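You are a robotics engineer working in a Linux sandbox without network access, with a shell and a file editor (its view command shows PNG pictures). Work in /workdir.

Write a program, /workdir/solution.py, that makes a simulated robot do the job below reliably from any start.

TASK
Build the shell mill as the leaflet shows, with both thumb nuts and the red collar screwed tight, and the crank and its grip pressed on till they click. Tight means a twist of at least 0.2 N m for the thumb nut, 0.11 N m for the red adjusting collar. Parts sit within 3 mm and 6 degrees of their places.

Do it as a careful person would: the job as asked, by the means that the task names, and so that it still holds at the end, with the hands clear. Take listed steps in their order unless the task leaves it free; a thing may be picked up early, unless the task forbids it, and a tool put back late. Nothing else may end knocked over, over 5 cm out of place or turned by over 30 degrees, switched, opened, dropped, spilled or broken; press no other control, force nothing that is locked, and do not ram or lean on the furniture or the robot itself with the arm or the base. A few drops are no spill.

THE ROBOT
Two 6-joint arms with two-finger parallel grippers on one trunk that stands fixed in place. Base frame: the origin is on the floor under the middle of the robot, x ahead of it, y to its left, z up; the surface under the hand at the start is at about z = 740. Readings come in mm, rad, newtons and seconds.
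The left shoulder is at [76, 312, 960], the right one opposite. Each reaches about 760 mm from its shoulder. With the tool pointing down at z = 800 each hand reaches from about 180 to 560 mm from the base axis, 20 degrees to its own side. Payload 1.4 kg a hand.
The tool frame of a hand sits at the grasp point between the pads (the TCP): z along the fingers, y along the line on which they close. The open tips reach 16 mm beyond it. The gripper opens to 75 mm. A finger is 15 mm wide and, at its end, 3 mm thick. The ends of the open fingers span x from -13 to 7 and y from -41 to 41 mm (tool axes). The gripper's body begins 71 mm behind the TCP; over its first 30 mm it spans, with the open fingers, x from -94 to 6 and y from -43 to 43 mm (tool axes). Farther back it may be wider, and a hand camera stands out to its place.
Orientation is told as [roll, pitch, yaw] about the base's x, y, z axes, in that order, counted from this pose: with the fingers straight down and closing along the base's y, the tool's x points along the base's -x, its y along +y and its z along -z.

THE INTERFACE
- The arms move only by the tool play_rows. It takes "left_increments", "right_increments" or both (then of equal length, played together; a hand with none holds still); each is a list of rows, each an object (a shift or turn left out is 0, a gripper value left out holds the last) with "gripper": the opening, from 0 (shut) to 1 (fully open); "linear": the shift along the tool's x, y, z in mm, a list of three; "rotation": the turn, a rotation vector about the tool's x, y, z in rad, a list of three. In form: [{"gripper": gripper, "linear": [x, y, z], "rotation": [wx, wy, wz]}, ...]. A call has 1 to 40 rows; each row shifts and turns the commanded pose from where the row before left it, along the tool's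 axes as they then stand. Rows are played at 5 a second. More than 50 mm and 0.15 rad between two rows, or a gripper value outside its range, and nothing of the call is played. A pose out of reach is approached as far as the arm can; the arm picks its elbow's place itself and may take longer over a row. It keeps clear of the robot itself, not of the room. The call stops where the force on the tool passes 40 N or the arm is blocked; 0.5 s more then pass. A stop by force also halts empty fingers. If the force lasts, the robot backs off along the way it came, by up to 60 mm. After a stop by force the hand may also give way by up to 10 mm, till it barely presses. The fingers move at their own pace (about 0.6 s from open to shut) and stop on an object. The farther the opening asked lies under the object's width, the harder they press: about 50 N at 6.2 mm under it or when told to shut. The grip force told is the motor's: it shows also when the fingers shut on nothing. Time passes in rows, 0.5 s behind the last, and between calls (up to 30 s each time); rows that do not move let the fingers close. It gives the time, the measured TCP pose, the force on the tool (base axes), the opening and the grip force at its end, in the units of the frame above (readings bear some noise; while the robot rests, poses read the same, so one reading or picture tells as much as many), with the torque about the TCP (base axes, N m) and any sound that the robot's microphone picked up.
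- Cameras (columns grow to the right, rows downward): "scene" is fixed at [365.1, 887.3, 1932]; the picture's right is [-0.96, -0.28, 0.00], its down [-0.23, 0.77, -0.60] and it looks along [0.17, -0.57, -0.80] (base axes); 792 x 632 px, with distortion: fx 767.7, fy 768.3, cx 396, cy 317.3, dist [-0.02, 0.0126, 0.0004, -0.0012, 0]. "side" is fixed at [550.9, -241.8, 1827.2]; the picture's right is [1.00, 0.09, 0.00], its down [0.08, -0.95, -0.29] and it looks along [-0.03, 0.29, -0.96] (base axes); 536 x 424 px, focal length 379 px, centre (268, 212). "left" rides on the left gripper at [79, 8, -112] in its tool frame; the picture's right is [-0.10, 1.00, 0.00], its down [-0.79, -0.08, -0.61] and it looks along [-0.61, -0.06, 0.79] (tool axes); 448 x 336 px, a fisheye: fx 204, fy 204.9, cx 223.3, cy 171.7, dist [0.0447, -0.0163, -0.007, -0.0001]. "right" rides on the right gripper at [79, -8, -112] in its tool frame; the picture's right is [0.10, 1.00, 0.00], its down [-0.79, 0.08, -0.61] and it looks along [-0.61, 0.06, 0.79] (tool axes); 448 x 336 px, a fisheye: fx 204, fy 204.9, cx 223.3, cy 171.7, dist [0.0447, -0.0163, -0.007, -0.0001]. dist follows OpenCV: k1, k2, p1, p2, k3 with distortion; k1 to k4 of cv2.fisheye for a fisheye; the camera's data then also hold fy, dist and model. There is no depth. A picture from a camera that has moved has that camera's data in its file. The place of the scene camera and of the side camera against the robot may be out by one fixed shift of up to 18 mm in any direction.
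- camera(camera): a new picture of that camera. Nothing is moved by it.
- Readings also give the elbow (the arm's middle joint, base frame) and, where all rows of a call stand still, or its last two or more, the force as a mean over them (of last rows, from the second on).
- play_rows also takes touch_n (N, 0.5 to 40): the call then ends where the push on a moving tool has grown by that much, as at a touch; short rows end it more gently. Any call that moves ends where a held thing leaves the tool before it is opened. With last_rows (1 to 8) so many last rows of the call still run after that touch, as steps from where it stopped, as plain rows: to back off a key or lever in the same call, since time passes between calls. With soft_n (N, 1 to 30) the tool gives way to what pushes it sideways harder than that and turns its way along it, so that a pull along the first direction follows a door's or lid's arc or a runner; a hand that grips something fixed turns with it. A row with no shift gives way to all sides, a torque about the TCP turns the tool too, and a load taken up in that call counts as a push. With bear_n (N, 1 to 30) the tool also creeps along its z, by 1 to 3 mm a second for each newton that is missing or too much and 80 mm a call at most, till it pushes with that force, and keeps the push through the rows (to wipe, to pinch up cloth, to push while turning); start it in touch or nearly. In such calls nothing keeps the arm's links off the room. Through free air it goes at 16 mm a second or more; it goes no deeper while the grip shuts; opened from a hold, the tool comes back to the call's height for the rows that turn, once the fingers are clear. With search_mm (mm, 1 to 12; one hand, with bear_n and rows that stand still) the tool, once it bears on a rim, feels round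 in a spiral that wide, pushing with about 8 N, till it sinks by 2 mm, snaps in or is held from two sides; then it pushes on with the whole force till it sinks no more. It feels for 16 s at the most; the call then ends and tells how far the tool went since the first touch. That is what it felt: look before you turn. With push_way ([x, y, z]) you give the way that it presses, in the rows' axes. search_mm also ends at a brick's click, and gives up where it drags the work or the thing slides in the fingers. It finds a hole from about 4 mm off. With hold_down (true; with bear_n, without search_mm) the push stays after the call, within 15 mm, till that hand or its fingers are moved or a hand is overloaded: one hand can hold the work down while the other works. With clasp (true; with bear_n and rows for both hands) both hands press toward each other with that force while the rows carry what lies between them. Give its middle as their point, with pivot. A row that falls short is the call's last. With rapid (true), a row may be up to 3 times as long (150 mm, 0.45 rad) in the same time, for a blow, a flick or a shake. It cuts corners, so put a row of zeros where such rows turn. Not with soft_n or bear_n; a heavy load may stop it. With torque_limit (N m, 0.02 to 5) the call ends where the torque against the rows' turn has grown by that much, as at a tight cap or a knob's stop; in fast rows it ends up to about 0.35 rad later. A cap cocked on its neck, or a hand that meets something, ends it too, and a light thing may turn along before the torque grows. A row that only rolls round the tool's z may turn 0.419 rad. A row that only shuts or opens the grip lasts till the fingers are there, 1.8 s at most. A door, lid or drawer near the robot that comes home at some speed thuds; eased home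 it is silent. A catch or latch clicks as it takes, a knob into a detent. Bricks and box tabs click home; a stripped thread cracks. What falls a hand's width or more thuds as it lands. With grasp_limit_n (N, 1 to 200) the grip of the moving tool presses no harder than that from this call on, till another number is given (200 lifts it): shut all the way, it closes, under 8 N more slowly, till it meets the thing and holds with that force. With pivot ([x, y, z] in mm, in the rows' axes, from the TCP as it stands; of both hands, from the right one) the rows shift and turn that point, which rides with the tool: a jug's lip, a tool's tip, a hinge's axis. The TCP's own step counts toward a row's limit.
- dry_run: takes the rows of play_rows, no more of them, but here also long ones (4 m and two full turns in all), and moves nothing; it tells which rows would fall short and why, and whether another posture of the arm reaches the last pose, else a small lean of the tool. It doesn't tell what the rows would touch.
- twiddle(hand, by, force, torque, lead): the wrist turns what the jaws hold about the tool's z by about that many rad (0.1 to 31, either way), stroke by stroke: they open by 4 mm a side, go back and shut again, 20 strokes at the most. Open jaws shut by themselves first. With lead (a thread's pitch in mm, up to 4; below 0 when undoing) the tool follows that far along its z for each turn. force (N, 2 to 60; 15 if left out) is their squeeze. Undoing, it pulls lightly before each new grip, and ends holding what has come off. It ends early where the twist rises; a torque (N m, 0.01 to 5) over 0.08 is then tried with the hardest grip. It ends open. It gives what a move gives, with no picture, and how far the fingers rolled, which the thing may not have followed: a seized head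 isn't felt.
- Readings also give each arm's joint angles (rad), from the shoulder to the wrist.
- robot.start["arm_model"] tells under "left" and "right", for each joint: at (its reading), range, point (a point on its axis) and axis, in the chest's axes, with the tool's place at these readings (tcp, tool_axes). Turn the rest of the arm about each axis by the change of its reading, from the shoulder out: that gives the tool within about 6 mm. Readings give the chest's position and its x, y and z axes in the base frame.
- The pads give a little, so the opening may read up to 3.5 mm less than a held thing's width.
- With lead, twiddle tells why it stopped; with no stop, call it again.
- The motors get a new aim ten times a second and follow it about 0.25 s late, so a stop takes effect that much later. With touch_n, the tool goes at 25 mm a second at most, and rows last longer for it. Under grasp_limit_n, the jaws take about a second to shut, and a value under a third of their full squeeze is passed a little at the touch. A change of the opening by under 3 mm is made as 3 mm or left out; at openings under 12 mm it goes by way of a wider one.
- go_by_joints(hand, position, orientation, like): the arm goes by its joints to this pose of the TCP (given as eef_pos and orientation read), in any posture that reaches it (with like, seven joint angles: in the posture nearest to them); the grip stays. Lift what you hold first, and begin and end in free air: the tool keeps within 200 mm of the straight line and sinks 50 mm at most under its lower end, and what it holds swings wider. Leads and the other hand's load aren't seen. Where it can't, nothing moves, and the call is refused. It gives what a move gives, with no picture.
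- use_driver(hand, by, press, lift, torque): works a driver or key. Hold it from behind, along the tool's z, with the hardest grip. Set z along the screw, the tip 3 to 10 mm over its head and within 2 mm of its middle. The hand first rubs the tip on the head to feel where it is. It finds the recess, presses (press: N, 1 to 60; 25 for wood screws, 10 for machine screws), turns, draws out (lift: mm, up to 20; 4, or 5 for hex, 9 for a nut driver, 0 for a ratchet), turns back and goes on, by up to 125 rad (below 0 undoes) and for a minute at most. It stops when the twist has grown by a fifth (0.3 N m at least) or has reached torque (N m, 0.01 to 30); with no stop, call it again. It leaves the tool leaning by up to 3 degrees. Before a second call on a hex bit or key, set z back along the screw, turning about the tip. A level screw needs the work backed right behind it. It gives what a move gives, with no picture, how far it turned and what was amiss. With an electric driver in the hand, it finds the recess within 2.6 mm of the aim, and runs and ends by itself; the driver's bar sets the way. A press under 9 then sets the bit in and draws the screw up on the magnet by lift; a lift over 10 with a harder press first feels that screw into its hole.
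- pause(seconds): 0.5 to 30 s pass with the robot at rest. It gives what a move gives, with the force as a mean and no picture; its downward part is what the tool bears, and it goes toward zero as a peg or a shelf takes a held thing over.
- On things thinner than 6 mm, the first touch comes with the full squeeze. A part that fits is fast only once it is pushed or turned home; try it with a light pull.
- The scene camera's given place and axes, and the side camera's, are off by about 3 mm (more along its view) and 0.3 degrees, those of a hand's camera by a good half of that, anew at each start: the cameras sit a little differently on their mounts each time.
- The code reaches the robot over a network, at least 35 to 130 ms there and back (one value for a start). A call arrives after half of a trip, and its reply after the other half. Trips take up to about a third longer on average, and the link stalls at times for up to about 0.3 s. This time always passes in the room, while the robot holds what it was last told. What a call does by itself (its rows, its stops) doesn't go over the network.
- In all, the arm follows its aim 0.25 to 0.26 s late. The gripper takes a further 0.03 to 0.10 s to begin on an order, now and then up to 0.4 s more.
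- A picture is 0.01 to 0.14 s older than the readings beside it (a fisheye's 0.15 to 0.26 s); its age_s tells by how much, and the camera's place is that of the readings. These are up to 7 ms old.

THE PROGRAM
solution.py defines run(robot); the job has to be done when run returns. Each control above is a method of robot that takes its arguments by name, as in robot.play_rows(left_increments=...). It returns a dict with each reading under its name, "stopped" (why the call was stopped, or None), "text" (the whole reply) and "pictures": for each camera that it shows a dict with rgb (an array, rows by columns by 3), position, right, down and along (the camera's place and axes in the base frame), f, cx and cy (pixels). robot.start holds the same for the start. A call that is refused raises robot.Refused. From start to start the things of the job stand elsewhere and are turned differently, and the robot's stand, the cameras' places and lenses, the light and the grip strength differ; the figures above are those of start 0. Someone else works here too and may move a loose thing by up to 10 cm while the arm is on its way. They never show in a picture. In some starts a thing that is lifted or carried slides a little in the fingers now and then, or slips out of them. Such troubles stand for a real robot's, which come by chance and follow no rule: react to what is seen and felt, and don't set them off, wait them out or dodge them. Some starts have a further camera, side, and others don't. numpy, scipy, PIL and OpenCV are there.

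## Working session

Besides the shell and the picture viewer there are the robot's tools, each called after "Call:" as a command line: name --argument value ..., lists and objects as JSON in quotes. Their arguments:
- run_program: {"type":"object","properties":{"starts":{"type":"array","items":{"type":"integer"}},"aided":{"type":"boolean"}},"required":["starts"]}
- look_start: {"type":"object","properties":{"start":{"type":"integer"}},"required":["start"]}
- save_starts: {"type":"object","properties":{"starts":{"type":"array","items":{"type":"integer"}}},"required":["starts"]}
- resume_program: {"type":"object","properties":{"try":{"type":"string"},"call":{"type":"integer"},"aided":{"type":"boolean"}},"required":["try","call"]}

Start 0 reads:
t: 0.0
left_eef_pos: [251.5, 479.0, 1019.6]
left_orientation: [0.019, 0.002, 0.007]
left_wrist_force: [0.0, 0.3, 1.4]
left_wrist_torque: [0.02, 0.0, 0.02]
left_finger_gap: 74.9
left_finger_force: 0.0
left_joint angles: [-0.641, 0.091, 0.0, 1.573, 1.468, 1.588, -0.635]
left_elbow: [94.8, 326.2, 1222.9]
right_eef_pos: [265.1, -73.6, 995.6]
right_orientation: [0.002, -0.014, 0.004]
right_wrist_force: [-0.3, 0.3, -0.3]
right_wrist_torque: [0.0, -0.02, 0.01]
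right_finger_gap: 74.9
right_finger_force: 0.0
right_joint angles: [0.742, 0.239, 0.0, 1.492, 1.398, 1.578, 0.738]
right_elbow: [121.2, -244.0, 1217.0]
chest position: [-0.1, -0.0, 960.1]
chest axes: [[1.0, 0.0004, 0.0], [-0.0004, 1.0, 0.0], [0.0, 0.0, 1.0]]
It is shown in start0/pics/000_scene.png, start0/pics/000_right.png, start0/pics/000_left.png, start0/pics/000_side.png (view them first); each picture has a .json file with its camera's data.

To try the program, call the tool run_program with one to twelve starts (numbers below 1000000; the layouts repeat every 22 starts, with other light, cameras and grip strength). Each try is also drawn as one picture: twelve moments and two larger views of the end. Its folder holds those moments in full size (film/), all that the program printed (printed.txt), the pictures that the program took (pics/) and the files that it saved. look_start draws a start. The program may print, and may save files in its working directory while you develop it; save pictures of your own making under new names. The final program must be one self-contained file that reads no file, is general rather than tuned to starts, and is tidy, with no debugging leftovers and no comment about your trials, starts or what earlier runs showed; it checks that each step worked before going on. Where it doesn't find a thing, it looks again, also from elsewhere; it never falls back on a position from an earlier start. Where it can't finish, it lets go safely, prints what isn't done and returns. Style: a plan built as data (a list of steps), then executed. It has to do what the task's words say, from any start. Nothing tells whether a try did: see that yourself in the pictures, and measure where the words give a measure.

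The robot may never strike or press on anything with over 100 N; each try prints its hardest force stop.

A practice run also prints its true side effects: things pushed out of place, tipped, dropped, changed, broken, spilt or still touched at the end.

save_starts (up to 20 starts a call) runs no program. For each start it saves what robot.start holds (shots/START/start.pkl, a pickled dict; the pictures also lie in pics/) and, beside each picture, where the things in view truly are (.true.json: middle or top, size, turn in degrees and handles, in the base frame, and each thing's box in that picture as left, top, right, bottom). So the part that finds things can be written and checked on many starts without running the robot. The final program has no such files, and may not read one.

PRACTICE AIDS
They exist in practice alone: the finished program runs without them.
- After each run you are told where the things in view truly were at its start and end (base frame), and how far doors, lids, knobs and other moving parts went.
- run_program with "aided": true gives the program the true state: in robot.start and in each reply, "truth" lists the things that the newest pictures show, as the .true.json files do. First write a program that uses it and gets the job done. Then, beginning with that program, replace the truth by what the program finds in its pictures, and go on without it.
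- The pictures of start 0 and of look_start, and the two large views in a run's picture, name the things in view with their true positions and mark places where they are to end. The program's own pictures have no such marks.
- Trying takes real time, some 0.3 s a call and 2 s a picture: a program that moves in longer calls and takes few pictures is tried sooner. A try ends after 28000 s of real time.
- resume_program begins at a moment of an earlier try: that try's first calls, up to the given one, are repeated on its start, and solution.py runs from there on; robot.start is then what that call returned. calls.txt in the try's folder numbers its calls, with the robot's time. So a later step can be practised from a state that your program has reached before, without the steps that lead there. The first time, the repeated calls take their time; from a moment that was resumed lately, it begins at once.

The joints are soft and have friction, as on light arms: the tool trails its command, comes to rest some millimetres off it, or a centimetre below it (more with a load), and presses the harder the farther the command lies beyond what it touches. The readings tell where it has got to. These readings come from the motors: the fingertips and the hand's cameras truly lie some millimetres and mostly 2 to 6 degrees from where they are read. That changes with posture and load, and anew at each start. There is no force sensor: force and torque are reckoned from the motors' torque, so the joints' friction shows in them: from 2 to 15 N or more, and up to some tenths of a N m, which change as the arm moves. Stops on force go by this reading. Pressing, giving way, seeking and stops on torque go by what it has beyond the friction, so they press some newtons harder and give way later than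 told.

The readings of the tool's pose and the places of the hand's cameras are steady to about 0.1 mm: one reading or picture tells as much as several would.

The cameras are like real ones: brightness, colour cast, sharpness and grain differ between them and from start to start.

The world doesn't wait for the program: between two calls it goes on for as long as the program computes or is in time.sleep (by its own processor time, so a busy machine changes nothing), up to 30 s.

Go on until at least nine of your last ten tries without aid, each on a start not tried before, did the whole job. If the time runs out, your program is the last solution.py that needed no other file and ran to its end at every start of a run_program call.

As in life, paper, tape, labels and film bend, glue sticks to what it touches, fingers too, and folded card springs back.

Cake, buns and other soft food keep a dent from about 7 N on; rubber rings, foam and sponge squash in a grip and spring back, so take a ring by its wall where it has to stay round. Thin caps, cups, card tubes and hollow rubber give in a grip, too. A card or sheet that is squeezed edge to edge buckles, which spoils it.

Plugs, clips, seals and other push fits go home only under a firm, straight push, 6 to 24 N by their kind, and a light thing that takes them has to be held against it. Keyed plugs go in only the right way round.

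```bash
cd /workdir; ls -laR . | head -60; nproc; free -g; python3 -c "import cv2, numpy, scipy; print(cv2.__version__, numpy.__version__, scipy.__version__)"
```

```text
.:
total 16
drwxr-xr-x  4 agent agent 4096 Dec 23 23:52 .
drwxr-xr-x 22 root  root  4096 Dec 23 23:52 ..
drwxr-xr-x  2 agent agent 4096 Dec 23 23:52 pics
drwxr-xr-x  3 agent agent 4096 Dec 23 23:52 start0

./pics:
total 8
drwxr-xr-x 2 agent agent 4096 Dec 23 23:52 .
drwxr-xr-x 4 agent agent 4096 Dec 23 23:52 ..

./start0:
total 12
drwxr-xr-x 3 agent agent 4096 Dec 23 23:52 .
drwxr-xr-x 4 agent agent 4096 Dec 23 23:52 ..
drwxr-xr-x 2 agent agent 4096 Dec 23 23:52 pics

./start0/pics:
total 1564
drwxr-xr-x 2 agent agent   4096 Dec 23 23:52 .
drwxr-xr-x 3 agent agent   4096 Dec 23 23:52 ..
-rw-r--r-- 1 agent agent    272 Jan  1  1970 000_left.json
-rw-r--r-- 1 agent agent 257514 Jan  1  1970 000_left.png
-rw-r--r-- 1 agent agent    271 Jan  1  1970 000_right.json
-rw-r--r-- 1 agent agent 258934 Jan  1  1970 000_right.png
-rw-r--r-- 1 agent agent    271 Jan  1  1970 000_scene.json
-rw-r--r-- 1 agent agent 729671 Jan  1  1970 000_scene.png
-rw-r--r-- 1 agent agent    196 Jan  1  1970 000_side.json
-rw-r--r-- 1 agent agent 322026 Jan  1  1970 000_side.png
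2
               total        used        free      shared  buff/cache   available
Mem:               3           0           3           0           0           3
Swap:              0           0           0
4.12.0 2.3.5 1.16.1
```

View /workdir/start0/pics/000_scene.png

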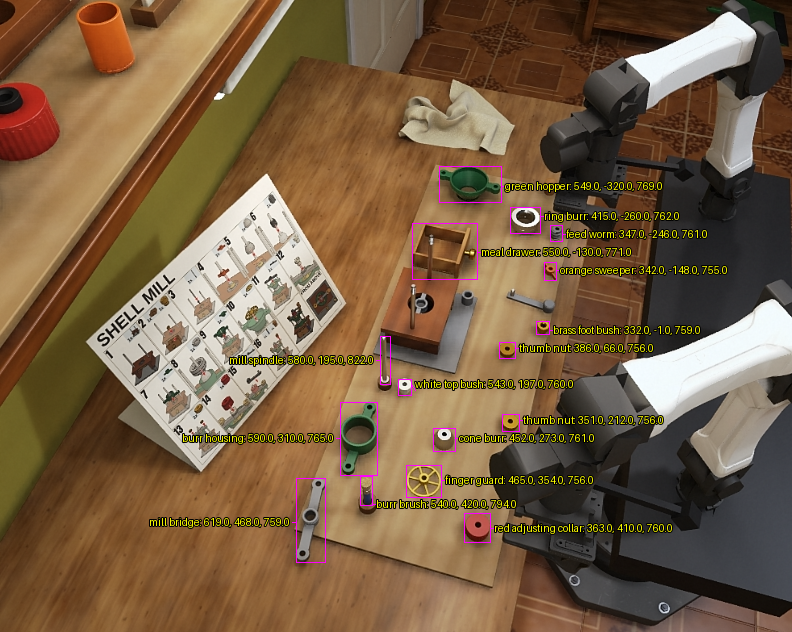

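View /workdir/start0/pics/000_right.png

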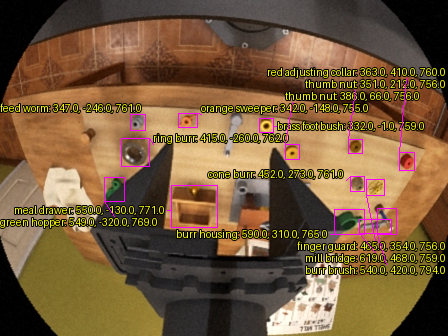

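View /workdir/start0/pics/000_left.png

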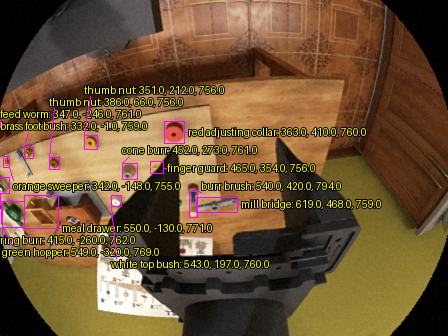

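View /workdir/start0/pics/000_side.png

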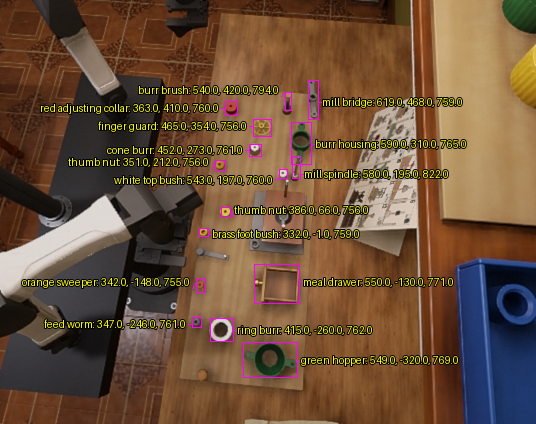

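Call:
save_starts --starts '[0,1,2,3,4,5,6,7,8,9,10,11,12,13,14,15,16,17,18,19]'

```text
shots/0: start.pkl, pics/000_scene.true.json, pics/000_right.true.json, pics/000_left.true.json, pics/000_side.true.json
shots/1: start.pkl, pics/000_scene.true.json, pics/000_right.true.json, pics/000_left.true.json, pics/000_side.true.json
shots/2: start.pkl, pics/000_scene.true.json, pics/000_right.true.json, pics/000_left.true.json, pics/000_side.true.json
shots/3: start.pkl, pics/000_scene.true.json, pics/000_right.true.json, pics/000_left.true.json, pics/000_side.true.json
shots/4: start.pkl, pics/000_scene.true.json, pics/000_right.true.json, pics/000_left.true.json, pics/000_side.true.json
shots/5: start.pkl, pics/000_scene.true.json, pics/000_right.true.json, pics/000_left.true.json, pics/000_side.true.json
shots/6: start.pkl, pics/000_scene.true.json, pics/000_right.true.json, pics/000_left.true.json, pics/000_side.true.json
shots/7: start.pkl, pics/000_scene.true.json, pics/000_right.true.json, pics/000_left.true.json, pics/000_side.true.json
shots/8: start.pkl, pics/000_scene.true.json, pics/000_right.true.json, pics/000_left.true.json, pics/000_side.true.json
shots/9: start.pkl, pics/000_scene.true.json, pics/000_right.true.json, pics/000_left.true.json, pics/000_side.true.json
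shots/10: start.pkl, pics/000_scene.true.json, pics/000_right.true.json, pics/000_left.true.json, pics/000_side.true.json
shots/11: start.pkl, pics/000_scene.true.json, pics/000_right.true.json, pics/000_left.true.json, pics/000_side.true.json
shots/12: start.pkl, pics/000_scene.true.json, pics/000_right.true.json, pics/000_left.true.json, pics/000_side.true.json
shots/13: start.pkl, pics/000_scene.true.json, pics/000_right.true.json, pics/000_left.true.json, pics/000_side.true.json
shots/14: start.pkl, pics/000_scene.true.json, pics/000_right.true.json, pics/000_left.true.json, pics/000_side.true.json
shots/15: start.pkl, pics/000_scene.true.json, pics/000_right.true.json, pics/000_left.true.json, pics/000_side.true.json
shots/16: start.pkl, pics/000_scene.true.json, pics/000_right.true.json, pics/000_left.true.json, pics/000_side.true.json
shots/17: start.pkl, pics/000_scene.true.json, pics/000_right.true.json, pics/000_left.true.json, pics/000_side.true.json
shots/18: start.pkl, pics/000_scene.true.json, pics/000_right.true.json, pics/000_left.true.json, pics/000_side.true.json
shots/19: start.pkl, pics/000_scene.true.json, pics/000_right.true.json, pics/000_left.true.json, pics/000_side.true.json
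```

```bash
cd /workdir; cat start0/pics/*.json; ls -R shots | head -40
```

```text
{"position": [173.5, 485.5, 1132.3], "right": [0.092, 0.9955, 0.0203], "down": [0.7877, -0.0853, 0.6101], "along": [0.6091, -0.0401, -0.792], "f": 204.0, "cx": 223.3, "cy": 171.7, "fy": 204.9, "dist": [0.0447, -0.0163, -0.007, -0.0001], "model": "fisheye", "age_s": 0.189}{"position": [185.2, -81.2, 1106.9], "right": [-0.1001, 0.995, 0.0018], "down": [0.7778, 0.0772, 0.6237], "along": [0.6205, 0.0638, -0.7817], "f": 204.0, "cx": 223.3, "cy": 171.7, "fy": 204.9, "dist": [0.0447, -0.0163, -0.007, -0.0001], "model": "fisheye", "age_s": 0.21}{"position": [365.1, 887.3, 1932.0], "right": [-0.9586, -0.2849, 0.0], "down": [-0.2288, 0.77, -0.5956], "along": [0.1697, -0.571, -0.8032], "f": 767.7, "cx": 396.0, "cy": 317.3, "fy": 768.3, "dist": [-0.02, 0.0126, 0.0004, -0.0012, 0], "model": "radial", "age_s": 0.026}{"position": [550.9, -241.8, 1827.2], "right": [0.9961, 0.0879, 0.0], "down": [0.0841, -0.9529, -0.2915], "along": [-0.0256, 0.2904, -0.9566], "f": 379.0, "cx": 268.0, "cy": 212.0, "age_s": 0.047}shots:
0
1
10
11
12
13
14
15
16
17
18
19
2
3
4
5
6
7
8
9

shots/0:
pics
start.pkl

shots/0/pics:
000_left.json
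000_left.png
000_left.true.json
000_right.json
000_right.png
000_right.true.json
000_scene.json
000_scene.png
000_scene.true.json
000_side.json
000_side.png
000_side.true.json
```

```bash
cd /workdir; python3 -c "
import json,pickle
d=json.load(open('shots/0/pics/000_scene.true.json'))
print(type(d))
for x in (d if isinstance(d,list) else d.items()): print(x)
s=pickle.load(open('shots/0/start.pkl','rb'))
for k,v in s.items():
    if k!='pictures': print(k,':',v)
print({k:{a:(b.shape if hasattr(b,'shape') else b) for a,b in v.items()} for k,v in s['pictures'].items()})
"
```

```text
<class 'dict'>
('time_s', 0.0)
('things', [{'name': 'meal drawer', 'centre': [550.0, -130.0, 771.0], 'size': [100.0, 118.0, 45.0], 'yaw': -90.0, 'tilt': 0, 'foot_top_z': [749.0, 794.0], 'box': [412, 223, 477, 279]}, {'name': 'brass foot bush', 'centre': [332.0, -1.0, 759.0], 'size': [22.0, 22.0, 20.0], 'yaw': -8.0, 'tilt': 0, 'foot_top_z': [749.0, 769.0], 'box': [536, 321, 549, 334]}, {'name': 'mill spindle', 'centre': [580.0, 195.0, 822.0], 'size': [16.0, 16.0, 146.0], 'yaw': -90.0, 'tilt': 0, 'foot_top_z': [749.0, 895.0], 'box': [380, 336, 390, 384]}, {'name': 'orange sweeper', 'centre': [342.0, -148.0, 755.0], 'size': [44.0, 18.0, 12.0], 'yaw': 129.0, 'tilt': 0, 'foot_top_z': [749.0, 761.0], 'box': [544, 262, 556, 280]}, {'name': 'cone burr', 'centre': [452.0, 273.0, 761.0], 'size': [36.0, 36.0, 24.0], 'yaw': 81.0, 'tilt': 0, 'foot_top_z': [749.0, 773.0], 'box': [433, 428, 455, 451]}, {'name': 'feed worm', 'centre': [347.0, -246.0, 761.0], 'size': [24.0, 24.0, 25.0], 'yaw': 78.0, 'tilt': 0, 'foot_top_z': [749.0, 774.0], 'box': [550, 225, 562, 241]}, {'name': 'burr housing', 'centre': [590.0, 310.0, 765.0], 'size': [137.0, 60.0, 32.0], 'yaw': -90.0, 'tilt': 0, 'foot_top_z': [749.0, 781.0],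 'box': [340, 402, 377, 475]}, {'name': 'ring burr', 'centre': [415.0, -260.0, 762.0], 'size': [58.0, 58.0, 26.0], 'yaw': -90.0, 'tilt': 0, 'foot_top_z': [749.0, 775.0], 'box': [510, 207, 540, 233]}, {'name': 'green hopper', 'centre': [549.0, -320.0, 769.0], 'size': [137.0, 82.0, 40.0], 'yaw': -5.0, 'tilt': 0, 'foot_top_z': [749.0, 789.0], 'box': [439, 166, 501, 202]}, {'name': 'finger guard', 'centre': [465.0, 354.0, 756.0], 'size': [56.0, 56.0, 14.0], 'yaw': 121.0, 'tilt': 0, 'foot_top_z': [749.0, 763.0], 'box': [406, 465, 441, 497]}, {'name': 'mill bridge', 'centre': [619.0, 468.0, 759.0], 'size': [137.0, 25.0, 20.0], 'yaw': -82.0, 'tilt': 0, 'foot_top_z': [749.0, 769.0], 'box': [296, 478, 325, 562]}, {'name': 'white top bush', 'centre': [543.0, 197.0, 760.0], 'size': [24.0, 24.0, 23.0], 'yaw': 46.0, 'tilt': 0, 'foot_top_z': [749.0, 772.0], 'box': [398, 379, 411, 395]}, {'name': 'burr brush', 'centre': [540.0, 420.0, 794.0], 'size': [18.0, 18.0, 90.0], 'yaw': -90.0, 'tilt': 0, 'foot_top_z': [749.0, 839.0], 'box': [360, 476, 372, 505]}, {'name': 'thumb nut', 'centre': [386.0, 66.0, 756.0], 'size': [28.0, 28.0, 14.0], 'yaw': 133.0, 'tilt': 0, 'foot_top_z': [749.0, 763.0], 'box': [499, 342, 515, 358]}, {'name': 'thumb nut', 'centre': [351.0, 212.0, 756.0], 'size': [28.0, 28.0, 14.0], 'yaw': 139.0, 'tilt': 0, 'foot_top_z': [749.0, 763.0], 'box': [502, 414, 519, 431]}, {'name': 'red adjusting collar', 'centre': [363.0, 410.0, 760.0], 'size': [38.0, 38.0, 22.0], 'yaw': -59.0, 'tilt': 0, 'foot_top_z': [749.0, 771.0], 'box': [464, 513, 490, 542]}])
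stopped : None
text : t: 0.0
left_eef_pos: [251.5, 479.0, 1019.6]
left_orientation: [0.019, 0.002, 0.007]
left_wrist_force: [0.0, 0.3, 1.4]
left_wrist_torque: [0.02, 0.0, 0.02]
left_finger_gap: 74.9
left_finger_force: 0.0
left_joint angles: [-0.641, 0.091, 0.0, 1.573, 1.468, 1.588, -0.635]
left_elbow: [94.8, 326.2, 1222.9]
right_eef_pos: [265.1, -73.6, 995.6]
right_orientation: [0.002, -0.014, 0.004]
right_wrist_force: [-0.3, 0.3, -0.3]
right_wrist_torque: [0.0, -0.02, 0.01]
right_finger_gap: 74.9
right_finger_force: 0.0
right_joint angles: [0.742, 0.239, 0.0, 1.492, 1.398, 1.578, 0.738]
right_elbow: [121.2, -244.0, 1217.0]
chest position: [-0.1, -0.0, 960.1]
chest axes: [[1.0, 0.0004, 0.0], [-0.0004, 1.0, 0.0], [0.0, 0.0, 1.0]]
t : 0.0
left_eef_pos : [251.5, 479.0, 1019.6]
left_orientation : [0.019, 0.002, 0.007]
left_wrist_force : [0.0, 0.3, 1.4]
left_wrist_torque : [0.02, 0.0, 0.02]
left_finger_gap : 74.9
left_finger_force : 0.0
left_joint angles : [-0.641, 0.091, 0.0, 1.573, 1.468, 1.588, -0.635]
left_elbow : [94.8, 326.2, 1222.9]
right_eef_pos : [265.1, -73.6, 995.6]
right_orientation : [0.002, -0.014, 0.004]
right_wrist_force : [-0.3, 0.3, -0.3]
right_wrist_torque : [0.0, -0.02, 0.01]
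right_finger_gap : 74.9
right_finger_force : 0.0
right_joint angles : [0.742, 0.239, 0.0, 1.492, 1.398, 1.578, 0.738]
right_elbow : [121.2, -244.0, 1217.0]
chest position : [-0.1, -0.0, 960.1]
chest axes : [[1.0, 0.0004, 0.0], [-0.0004, 1.0, 0.0], [0.0, 0.0, 1.0]]
arm_model : {'left': {'at': [-0.64071, 0.09041, 0.0, 1.57324, 1.46712, 1.58773, -0.63478], 'range': [[-2.58309, 3.01942], [-1.53589, 2.05949], [0.0, 0.0], [0.03491, 3.05433], [-1.53589, 1.53589], [0.03491, 3.10669], [-2.05949, 2.05949]], 'point': [[60.0, 300.0, -40.9], [76.0, 311.9, 0.0], [76.0, 311.9, 0.0], [95.2, 326.2, 262.9], [295.2, 475.3, 299.9], [327.5, 499.5, 226.4], [295.8, 476.6, 190.6]], 'axis': [[0.0, 0.0, -1.0], [-0.5978, 0.8017, 0.0], [0.0, 0.0, 0.0], [-0.5978, 0.8017, 0.0], [-0.5978, 0.8017, 0.0], [0.8016, 0.5977, 0.0108], [0.0014, -0.0201, 0.9998]], 'slides': [False, False, False, False, False, False, False], 'tcp': [251.6, 478.9, 59.7], 'tool_axes': [[-1.0, -0.006, 0.0013], [-0.006, 0.9998, 0.0201], [-0.0014, 0.0201, -0.9998]]}, 'right': {'at': [0.74142, 0.23841, 0.0, 1.49313, 1.39836, 1.57813, 0.7381], 'range': [[-2.58309, 3.01942], [-1.53589, 2.05949], [0.0, 0.0], [0.03491, 3.05433], [-1.53589, 1.53589], [0.03491, 3.10669], [-2.05949, 2.05949]], 'point': [[60.0, -300.0, -40.9], [74.7, -286.5, 0.0], [74.7, -286.5, 0.0], [120.7, -244.4, 256.5], [306.2, -74.6, 276.5], [336.0, -47.3, 203.0], [307.3, -73.9, 167.2]], 'axis': [[0.0, 0.0, 1.0], [-0.6753, 0.7375, 0.0], [0.0, 0.0, 0.0], [-0.6753, 0.7375, 0.0], [-0.6753, 0.7375, 0.0], [-0.7375, -0.6753, -0.0117], [0.0136, 0.0025, -0.9999]], 'slides': [False, False, False, False, False, False, False], 'tcp': [265.1, -73.7, 35.7], 'tool_axes': [[-0.9999, -0.0033, -0.0136], [-0.0034, 1.0, 0.0024], [0.0136, 0.0025, -0.9999]]}}
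{'scene': {'position': (3,), 'right': (3,), 'down': (3,), 'along': (3,), 'f': 767.7, 'cx': 396.0, 'cy': 317.3, 'fy': 768.3, 'dist': (5,), 'model': 'radial', 'age_s': 0.026, 'rgb': (632, 792, 3)}, 'right': {'position': (3,), 'right': (3,), 'down': (3,), 'along': (3,), 'f': 204.0, 'cx': 223.3, 'cy': 171.7, 'fy': 204.9, 'dist': (4,), 'model': 'fisheye', 'age_s': 0.21, 'rgb': (336, 448, 3)}, 'left': {'position': (3,), 'right': (3,), 'down': (3,), 'along': (3,), 'f': 204.0, 'cx': 223.3, 'cy': 171.7, 'fy': 204.9, 'dist': (4,), 'model': 'fisheye', 'age_s': 0.189, 'rgb': (336, 448, 3)}, 'side': {'position': (3,), 'right': (3,), 'down': (3,), 'along': (3,), 'f': 379.0, 'cx': 268.0, 'cy': 212.0, 'age_s': 0.047, 'rgb': (424, 536, 3)}}
```

Call:
save_starts --starts '[20,21,22,23,24,25,26,27,28,29,30,31,32,33,34,35,36,37,38,39]'

```text
shots/20: start.pkl, pics/000_scene.true.json, pics/000_right.true.json, pics/000_left.true.json, pics/000_side.true.json
shots/21: start.pkl, pics/000_scene.true.json, pics/000_right.true.json, pics/000_left.true.json, pics/000_side.true.json
shots/22: start.pkl, pics/000_scene.true.json, pics/000_right.true.json, pics/000_left.true.json, pics/000_side.true.json
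shots/23: start.pkl, pics/000_scene.true.json, pics/000_right.true.json, pics/000_left.true.json, pics/000_side.true.json
shots/24: start.pkl, pics/000_scene.true.json, pics/000_right.true.json, pics/000_left.true.json, pics/000_side.true.json
shots/25: start.pkl, pics/000_scene.true.json, pics/000_right.true.json, pics/000_left.true.json, pics/000_side.true.json
shots/26: start.pkl, pics/000_scene.true.json, pics/000_right.true.json, pics/000_left.true.json, pics/000_side.true.json
shots/27: start.pkl, pics/000_scene.true.json, pics/000_right.true.json, pics/000_left.true.json, pics/000_side.true.json
shots/28: start.pkl, pics/000_scene.true.json, pics/000_right.true.json, pics/000_left.true.json, pics/000_side.true.json
shots/29: start.pkl, pics/000_scene.true.json, pics/000_right.true.json, pics/000_left.true.json, pics/000_side.true.json
shots/30: start.pkl, pics/000_scene.true.json, pics/000_right.true.json, pics/000_left.true.json, pics/000_side.true.json
shots/31: start.pkl, pics/000_scene.true.json, pics/000_right.true.json, pics/000_left.true.json, pics/000_side.true.json
shots/32: start.pkl, pics/000_scene.true.json, pics/000_right.true.json, pics/000_left.true.json, pics/000_side.true.json
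shots/33: start.pkl, pics/000_scene.true.json, pics/000_right.true.json, pics/000_left.true.json, pics/000_side.true.json
shots/34: start.pkl, pics/000_scene.true.json, pics/000_right.true.json, pics/000_left.true.json, pics/000_side.true.json
shots/35: start.pkl, pics/000_scene.true.json, pics/000_right.true.json, pics/000_left.true.json, pics/000_side.true.json
shots/36: start.pkl, pics/000_scene.true.json, pics/000_right.true.json, pics/000_left.true.json, pics/000_side.true.json
shots/37: start.pkl, pics/000_scene.true.json, pics/000_right.true.json, pics/000_left.true.json, pics/000_side.true.json
shots/38: start.pkl, pics/000_scene.true.json, pics/000_right.true.json, pics/000_left.true.json, pics/000_side.true.json
shots/39: start.pkl, pics/000_scene.true.json, pics/000_right.true.json, pics/000_left.true.json, pics/000_side.true.json
```

View /workdir/shots/0/pics/000_scene.png

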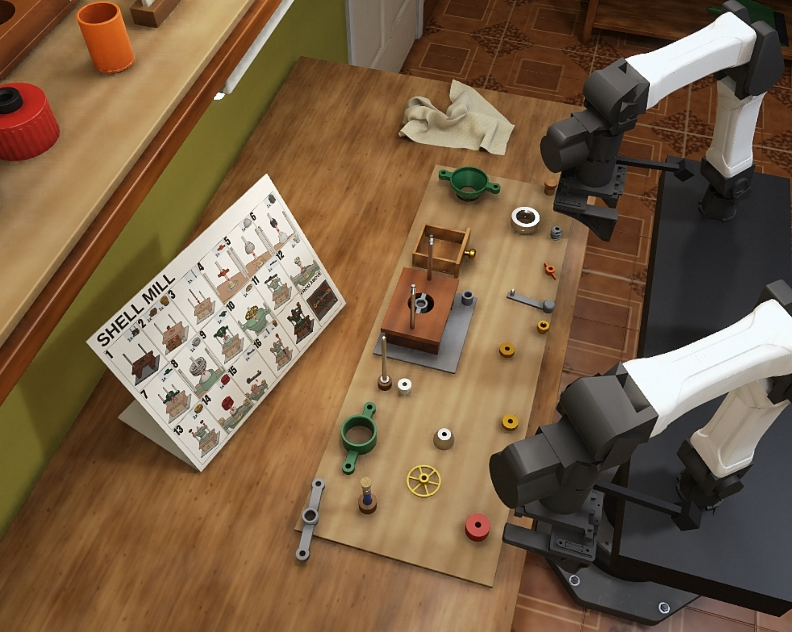

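```bash
cd /workdir; mkdir -p v; python3 -c "
import cv2, numpy as np
im=cv2.imread('shots/0/pics/000_scene.png')
src=np.float32([[86,340],[267,174],[346,301],[201,471]])
dst=np.float32([[0,0],[1400,0],[1400,1000],[0,1000]])
cv2.imwrite('v/leaf.png',cv2.warpPerspective(im,cv2.getPerspectiveTransform(src,dst),(1400,1000),flags=cv2.INTER_CUBIC))
ims=[cv2.resize(cv2.imread(f'shots/{i}/pics/000_scene.png'),None,fx=.62,fy=.62,interpolation=cv2.INTER_AREA) for i in range(1,13)]
cv2.imwrite('v/m.jpg',np.vstack([np.hstack(ims[i*4:i*4+4]) for i in range(3)]))
"
```

```text
(no output)
```

View /workdir/v/leaf.png

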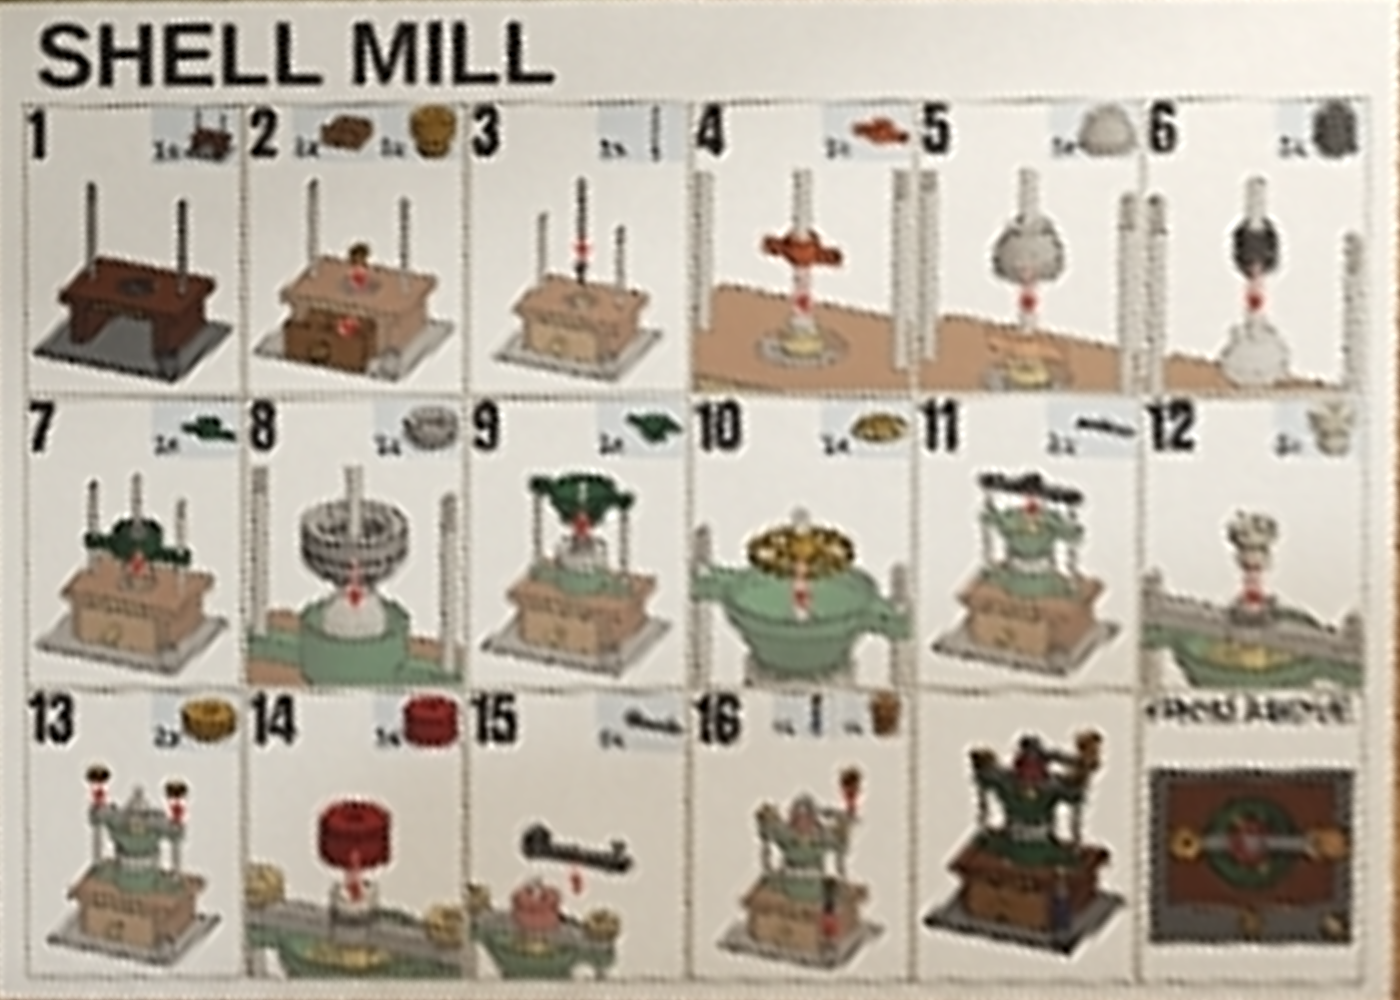

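View /workdir/v/m.jpg

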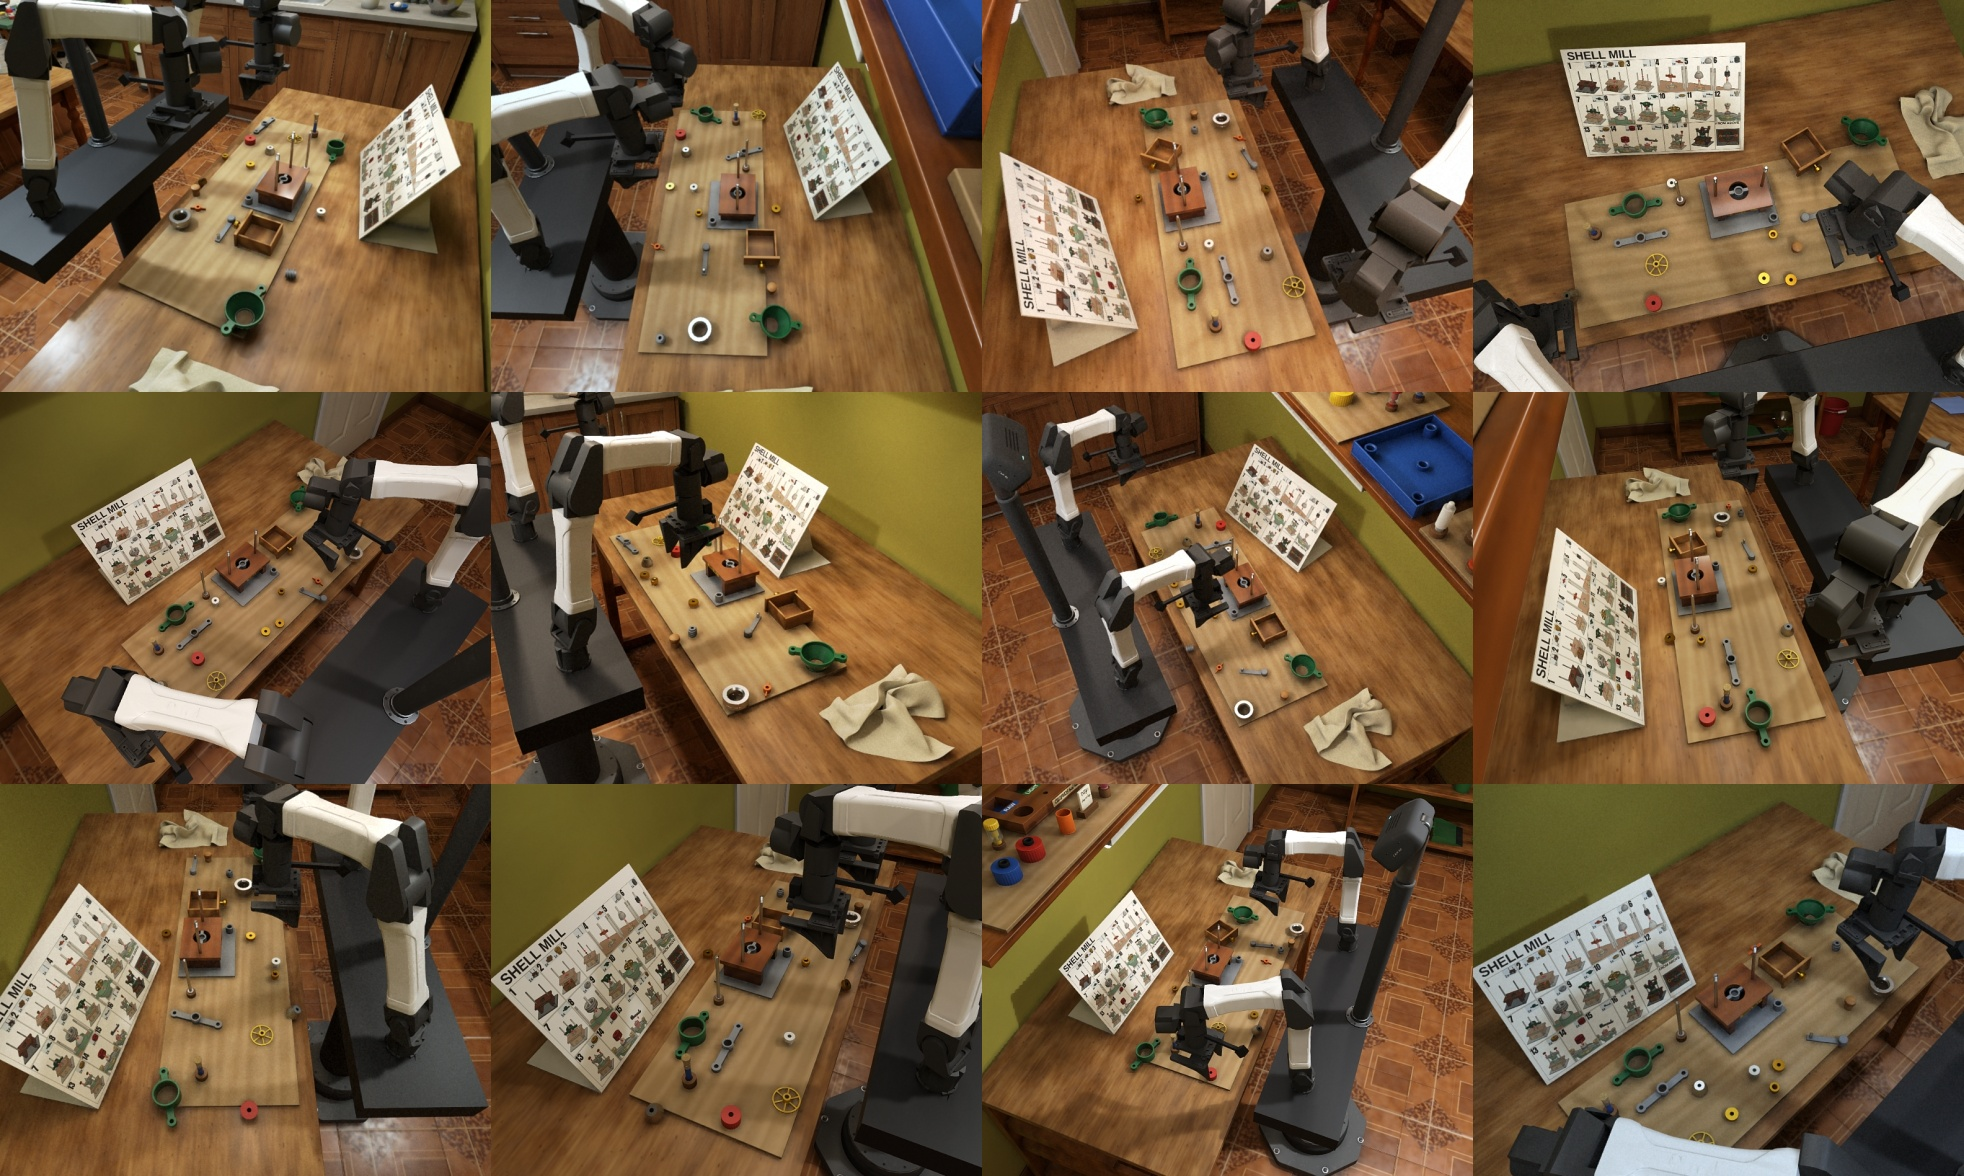

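```bash
cd /workdir; cat > stat.py <<'E'
import json,pickle,glob,numpy as np,collections,os
D=collections.defaultdict(list)
for s in range(40):
    th={}
    for f in glob.glob(f'shots/{s}/pics/*.true.json'):
        for t in json.load(open(f))['things']:
            th[(t['name'],tuple(t.get('centre',t.get('top',[]))))]=t
    for t in th.values(): D[t['name']].append((s,t))
for n,l in D.items():
    print(n,len(l),{k:v for k,v in l[0][1].items() if k not in('box','name')})
    c=np.array([t['centre'] for s,t in l]); print('    ',c.min(0),c.max(0), 'yaw',[int(t.get('yaw',0)) for s,t in l][:24])
for s in [0,22,1,23]:
    st=pickle.load(open(f'shots/{s}/start.pkl','rb'))
    print(s,st['left_eef_pos'],st['right_eef_pos'],st['chest position'],list(st['pictures']),[ (t['centre'],t['yaw']) for ss,t in D['meal drawer']+D['mill spindle'] if ss==s])
E
mv stat.py stats_.py; python3 stats_.py
```

```text
meal drawer 40 {'centre': [550.0, -130.0, 771.0], 'size': [100.0, 118.0, 45.0], 'yaw': -90.0, 'tilt': 0, 'foot_top_z': [749.0, 794.0]}
     [ 306. -372.  771.] [631. -80. 771.] yaw [-90, -90, 1, 144, -71, -90, 180, -90, 106, -90, -90, -111, -90, 5, -112, -90, -4, -90, 94, -90, -3, 124, -90, -90]
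brass foot bush 40 {'centre': [332.0, -1.0, 759.0], 'size': [22.0, 22.0, 20.0], 'yaw': -8.0, 'tilt': 0, 'foot_top_z': [749.0, 769.0]}
     [ 260. -148.  750.] [681. 239. 759.] yaw [-8, 3, 62, 58, 178, -98, 35, 170, -8, -75, 48, -172, 153, 100, -152, 163, 43, 163, -97, 38, 28, -91, -8, 3]
mill spindle 40 {'centre': [580.0, 195.0, 822.0], 'size': [16.0, 16.0, 146.0], 'yaw': -90.0, 'tilt': 0, 'foot_top_z': [749.0, 895.0]}
     [530.  45. 822.] [580. 245. 822.] yaw [-90, -90, -90, -90, -90, -90, -90, -90, -90, -90, -90, -90, -90, -90, -90, -90, -90, -90, -90, -90, -90, -90, -90, -90]
orange sweeper 40 {'centre': [342.0, -148.0, 755.0], 'size': [44.0, 18.0, 12.0], 'yaw': 129.0, 'tilt': 0, 'foot_top_z': [749.0, 761.0]}
     [ 256. -470.  746.] [657. -51. 755.] yaw [129, -160, -23, 150, -148, -179, -129, -149, -100, 91, -100, -5, -94, 100, -55, 6, 94, 20, 17, 7, -110, -40, 129, -160]
cone burr 40 {'centre': [452.0, 273.0, 761.0], 'size': [36.0, 36.0, 24.0], 'yaw': 81.0, 'tilt': 0, 'foot_top_z': [749.0, 773.0]}
     [262.  99. 757.] [522. 506. 761.] yaw [81, -59, 105, -115, 153, 38, 90, -40, -130, 39, 34, 77, 115, -12, 154, 26, -138, 177, -151, -24, -89, 92, 81, -59]
feed worm 40 {'centre': [347.0, -246.0, 761.0], 'size': [24.0, 24.0, 25.0], 'yaw': 78.0, 'tilt': 0, 'foot_top_z': [749.0, 774.0]}
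     [ 289. -460.  751.] [623. -76. 761.] yaw [78, 105, -72, 113, 81, -70, 93, 78, -154, 111, -77, -139, 63, -15, 49, 138, -136, -61, 173, 11, -7, 156, 78, 105]
burr housing 40 {'centre': [590.0, 310.0, 765.0], 'size': [137.0, 60.0, 32.0], 'yaw': -90.0, 'tilt': 0, 'foot_top_z': [749.0, 781.0]}
     [370. 202. 762.] [622. 463. 765.] yaw [-90, -85, -26, 82, -90, -90, -93, -3, -88, 105, -90, 77, -90, -90, -83, 83, -90, 116, 110, 83, -90, -90, -90, -85]
ring burr 40 {'centre': [415.0, -260.0, 762.0], 'size': [58.0, 58.0, 26.0], 'yaw': -90.0, 'tilt': 0, 'foot_top_z': [749.0, 775.0]}
     [ 273. -504.  761.] [ 575. -114.  762.] yaw [-90, 98, -160, 4, -178, 156, -94, 164, -90, -69, -167, 61, -35, 178, 12, 4, -174, 117, 156, 138, 102, 51, -90, 98]
green hopper 40 {'centre': [549.0, -320.0, 769.0], 'size': [137.0, 82.0, 40.0], 'yaw': -5.0, 'tilt': 0, 'foot_top_z': [749.0, 789.0]}
     [ 314. -499.  766.] [ 656. -299.  769.] yaw [-5, -102, -5, 136, 37, 122, 139, 122, 20, 86, -98, 176, -128, 5, -178, 169, 135, -87, -66, -172, -162, -142, -5, -102]
finger guard 40 {'centre': [465.0, 354.0, 756.0], 'size': [56.0, 56.0, 14.0], 'yaw': 121.0, 'tilt': 0, 'foot_top_z': [749.0, 763.0]}
     [298. 140. 754.] [625. 502. 756.] yaw [121, 177, 135, -29, 132, 59, -15, 25, -127, -20, -23, -67, -121, 150, 29, 94, 10, -165, -108, 61, -30, 103, 121, 177]
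mill bridge 40 {'centre': [619.0, 468.0, 759.0], 'size': [137.0, 25.0, 20.0], 'yaw': -82.0, 'tilt': 0, 'foot_top_z': [749.0, 769.0]}
     [299. 135. 757.] [619. 502. 759.] yaw [-82, -99, 22, 92, -90, -90, -81, 175, -90, -17, -90, -137, -90, -90, -177, 52, -18, -141, -90, 0, -90, 30, -82, -99]
white top bush 40 {'centre': [543.0, 197.0, 760.0], 'size': [24.0, 24.0, 23.0], 'yaw': 46.0, 'tilt': 0, 'foot_top_z': [749.0, 772.0]}
     [302. -74. 751.] [668. 244. 760.] yaw [46, 170, -150, 6, 59, 40, -58, -175, 149, -73, -34, -87, 176, 175, 3, -176, 59, 90, 67, -60, 100, 74, 46, 170]
burr brush 40 {'centre': [540.0, 420.0, 794.0], 'size': [18.0, 18.0, 90.0], 'yaw': -90.0, 'tilt': 0, 'foot_top_z': [749.0, 839.0]}
     [490. 270. 794.] [540. 470. 794.] yaw [-90, -90, -90, -90, -90, -90, -90, -90, -90, -90, -90, -90, -90, -90, -90, -90, -90, -90, -90, -90, -90, -90, -90, -90]
thumb nut 80 {'centre': [386.0, 66.0, 756.0], 'size': [28.0, 28.0, 14.0], 'yaw': 133.0, 'tilt': 0, 'foot_top_z': [749.0, 763.0]}
     [ 256. -134.  747.] [677. 215. 756.] yaw [133, 139, -157, 83, 81, -54, -89, 18, 172, -35, 151, 61, -46, -128, 4, -120, -76, 72, -75, -179, 125, -107, 89, -113]
red adjusting collar 40 {'centre': [363.0, 410.0, 760.0], 'size': [38.0, 38.0, 22.0], 'yaw': -59.0, 'tilt': 0, 'foot_top_z': [749.0, 771.0]}
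     [298. 112. 757.] [617. 460. 760.] yaw [-59, -67, -33, 8, -102, 143, 120, 95, -8, 136, 76, 40, -135, 162, -79, -13, 41, 63, -88, -117, 178, 87, -59, -67]
0 [251.5, 479.0, 1019.6] [265.1, -73.6, 995.6] [-0.1, -0.0, 960.1] ['scene', 'right', 'left', 'side'] [([550.0, -130.0, 771.0], -90.0), ([580.0, 195.0, 822.0], -90.0)]
22 [251.1, 478.7, 995.7] [263.3, -79.0, 995.7] [0.1, 0.2, 960.1] ['scene', 'right', 'left', 'side'] [([550.0, -130.0, 771.0], -90.0), ([580.0, 195.0, 822.0], -90.0)]
1 [344.6, 237.0, 994.5] [266.8, -67.5, 995.5] [-0.1, -0.0, 960.0] ['scene', 'right', 'left', 'side'] [([500.0, -80.0, 771.0], -90.0), ([530.0, 245.0, 822.0], -90.0)]
23 [325.5, 220.9, 994.9] [282.1, -429.2, 993.9] [-0.0, 0.1, 960.1] ['scene', 'right', 'left', 'side'] [([500.0, -80.0, 771.0], -90.0), ([530.0, 245.0, 822.0], -90.0)]
```

Call:
look_start --start 4

```text
t: 0.0
left_eef_pos: [243.6, 483.1, 994.3]
left_orientation: [0.005, 0.002, 0.002]
left_wrist_force: [0.6, -0.8, 0.6]
left_wrist_torque: [-0.01, 0.0, 0.0]
left_finger_gap: 75.0
left_finger_force: 0.1
left_joint angles: [-0.674, 0.075, 0.0, 1.691, 1.374, 1.576, -0.672]
left_elbow: [90.9, 324.9, 1222.8]
right_eef_pos: [311.4, -117.1, 995.8]
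right_orientation: [0.016, 0.0, 0.003]
right_wrist_force: [-0.1, -0.1, -0.5]
right_wrist_torque: [-0.01, -0.01, -0.02]
right_finger_gap: 75.0
right_finger_force: 0.1
right_joint angles: [0.55, 0.284, 0.0, 1.436, 1.412, 1.559, 0.546]
right_elbow: [140.1, -250.9, 1213.3]
chest position: [0.1, 0.1, 960.1]
chest axes: [[1.0, 0.0, 0.0], [0.0, 1.0, 0.0], [0.0, 0.0, 1.0]]
pictures: runs/003_start4/pics/000_scene.png, runs/003_start4/pics/000_right.png, runs/003_start4/pics/000_left.png, runs/003_start4/pics/000_side.png
```

View /workdir/runs/003_start4/pics/000_scene.png

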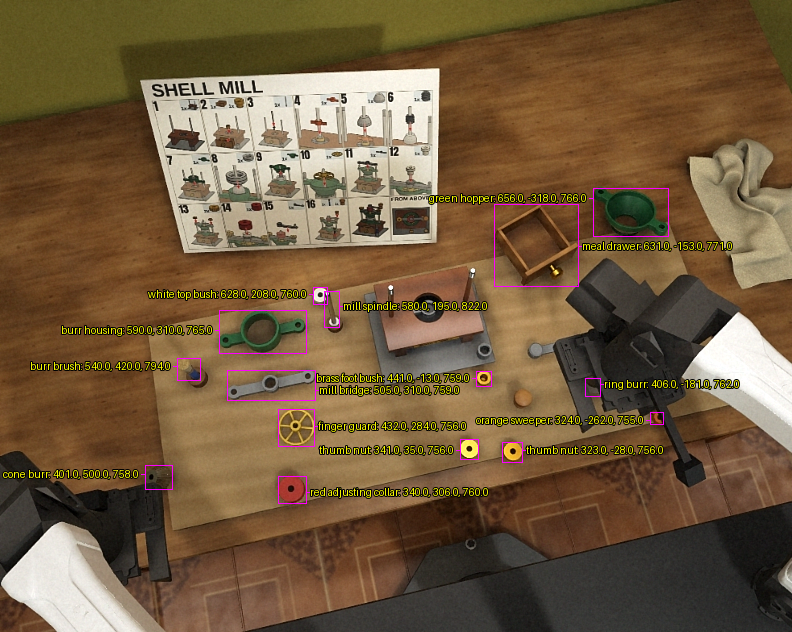

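```bash
cd /workdir; python3 -c "
import cv2, numpy as np
im=cv2.imread('shots/4/pics/000_scene.png')
cv2.imwrite('v/a.png',cv2.resize(im[180:520,150:690],None,fx=3,fy=3,interpolation=cv2.INTER_CUBIC))
"; ls -R runs | head -20; which gcc g++ cc; pip list 2>/dev/null | head -50
```

```text
runs:
003_start4

runs/003_start4:
pics

runs/003_start4/pics:
000_left.json
000_left.png
000_right.json
000_right.png
000_scene.json
000_scene.png
000_side.json
000_side.pngwhich: no gcc in (/usr/local/sbin:/usr/local/bin:/usr/sbin:/usr/bin:/sbin:/bin)
which: no g++ in (/usr/local/sbin:/usr/local/bin:/usr/sbin:/usr/bin:/sbin:/bin)
which: no cc in (/usr/local/sbin:/usr/local/bin:/usr/sbin:/usr/bin:/sbin:/bin)
```

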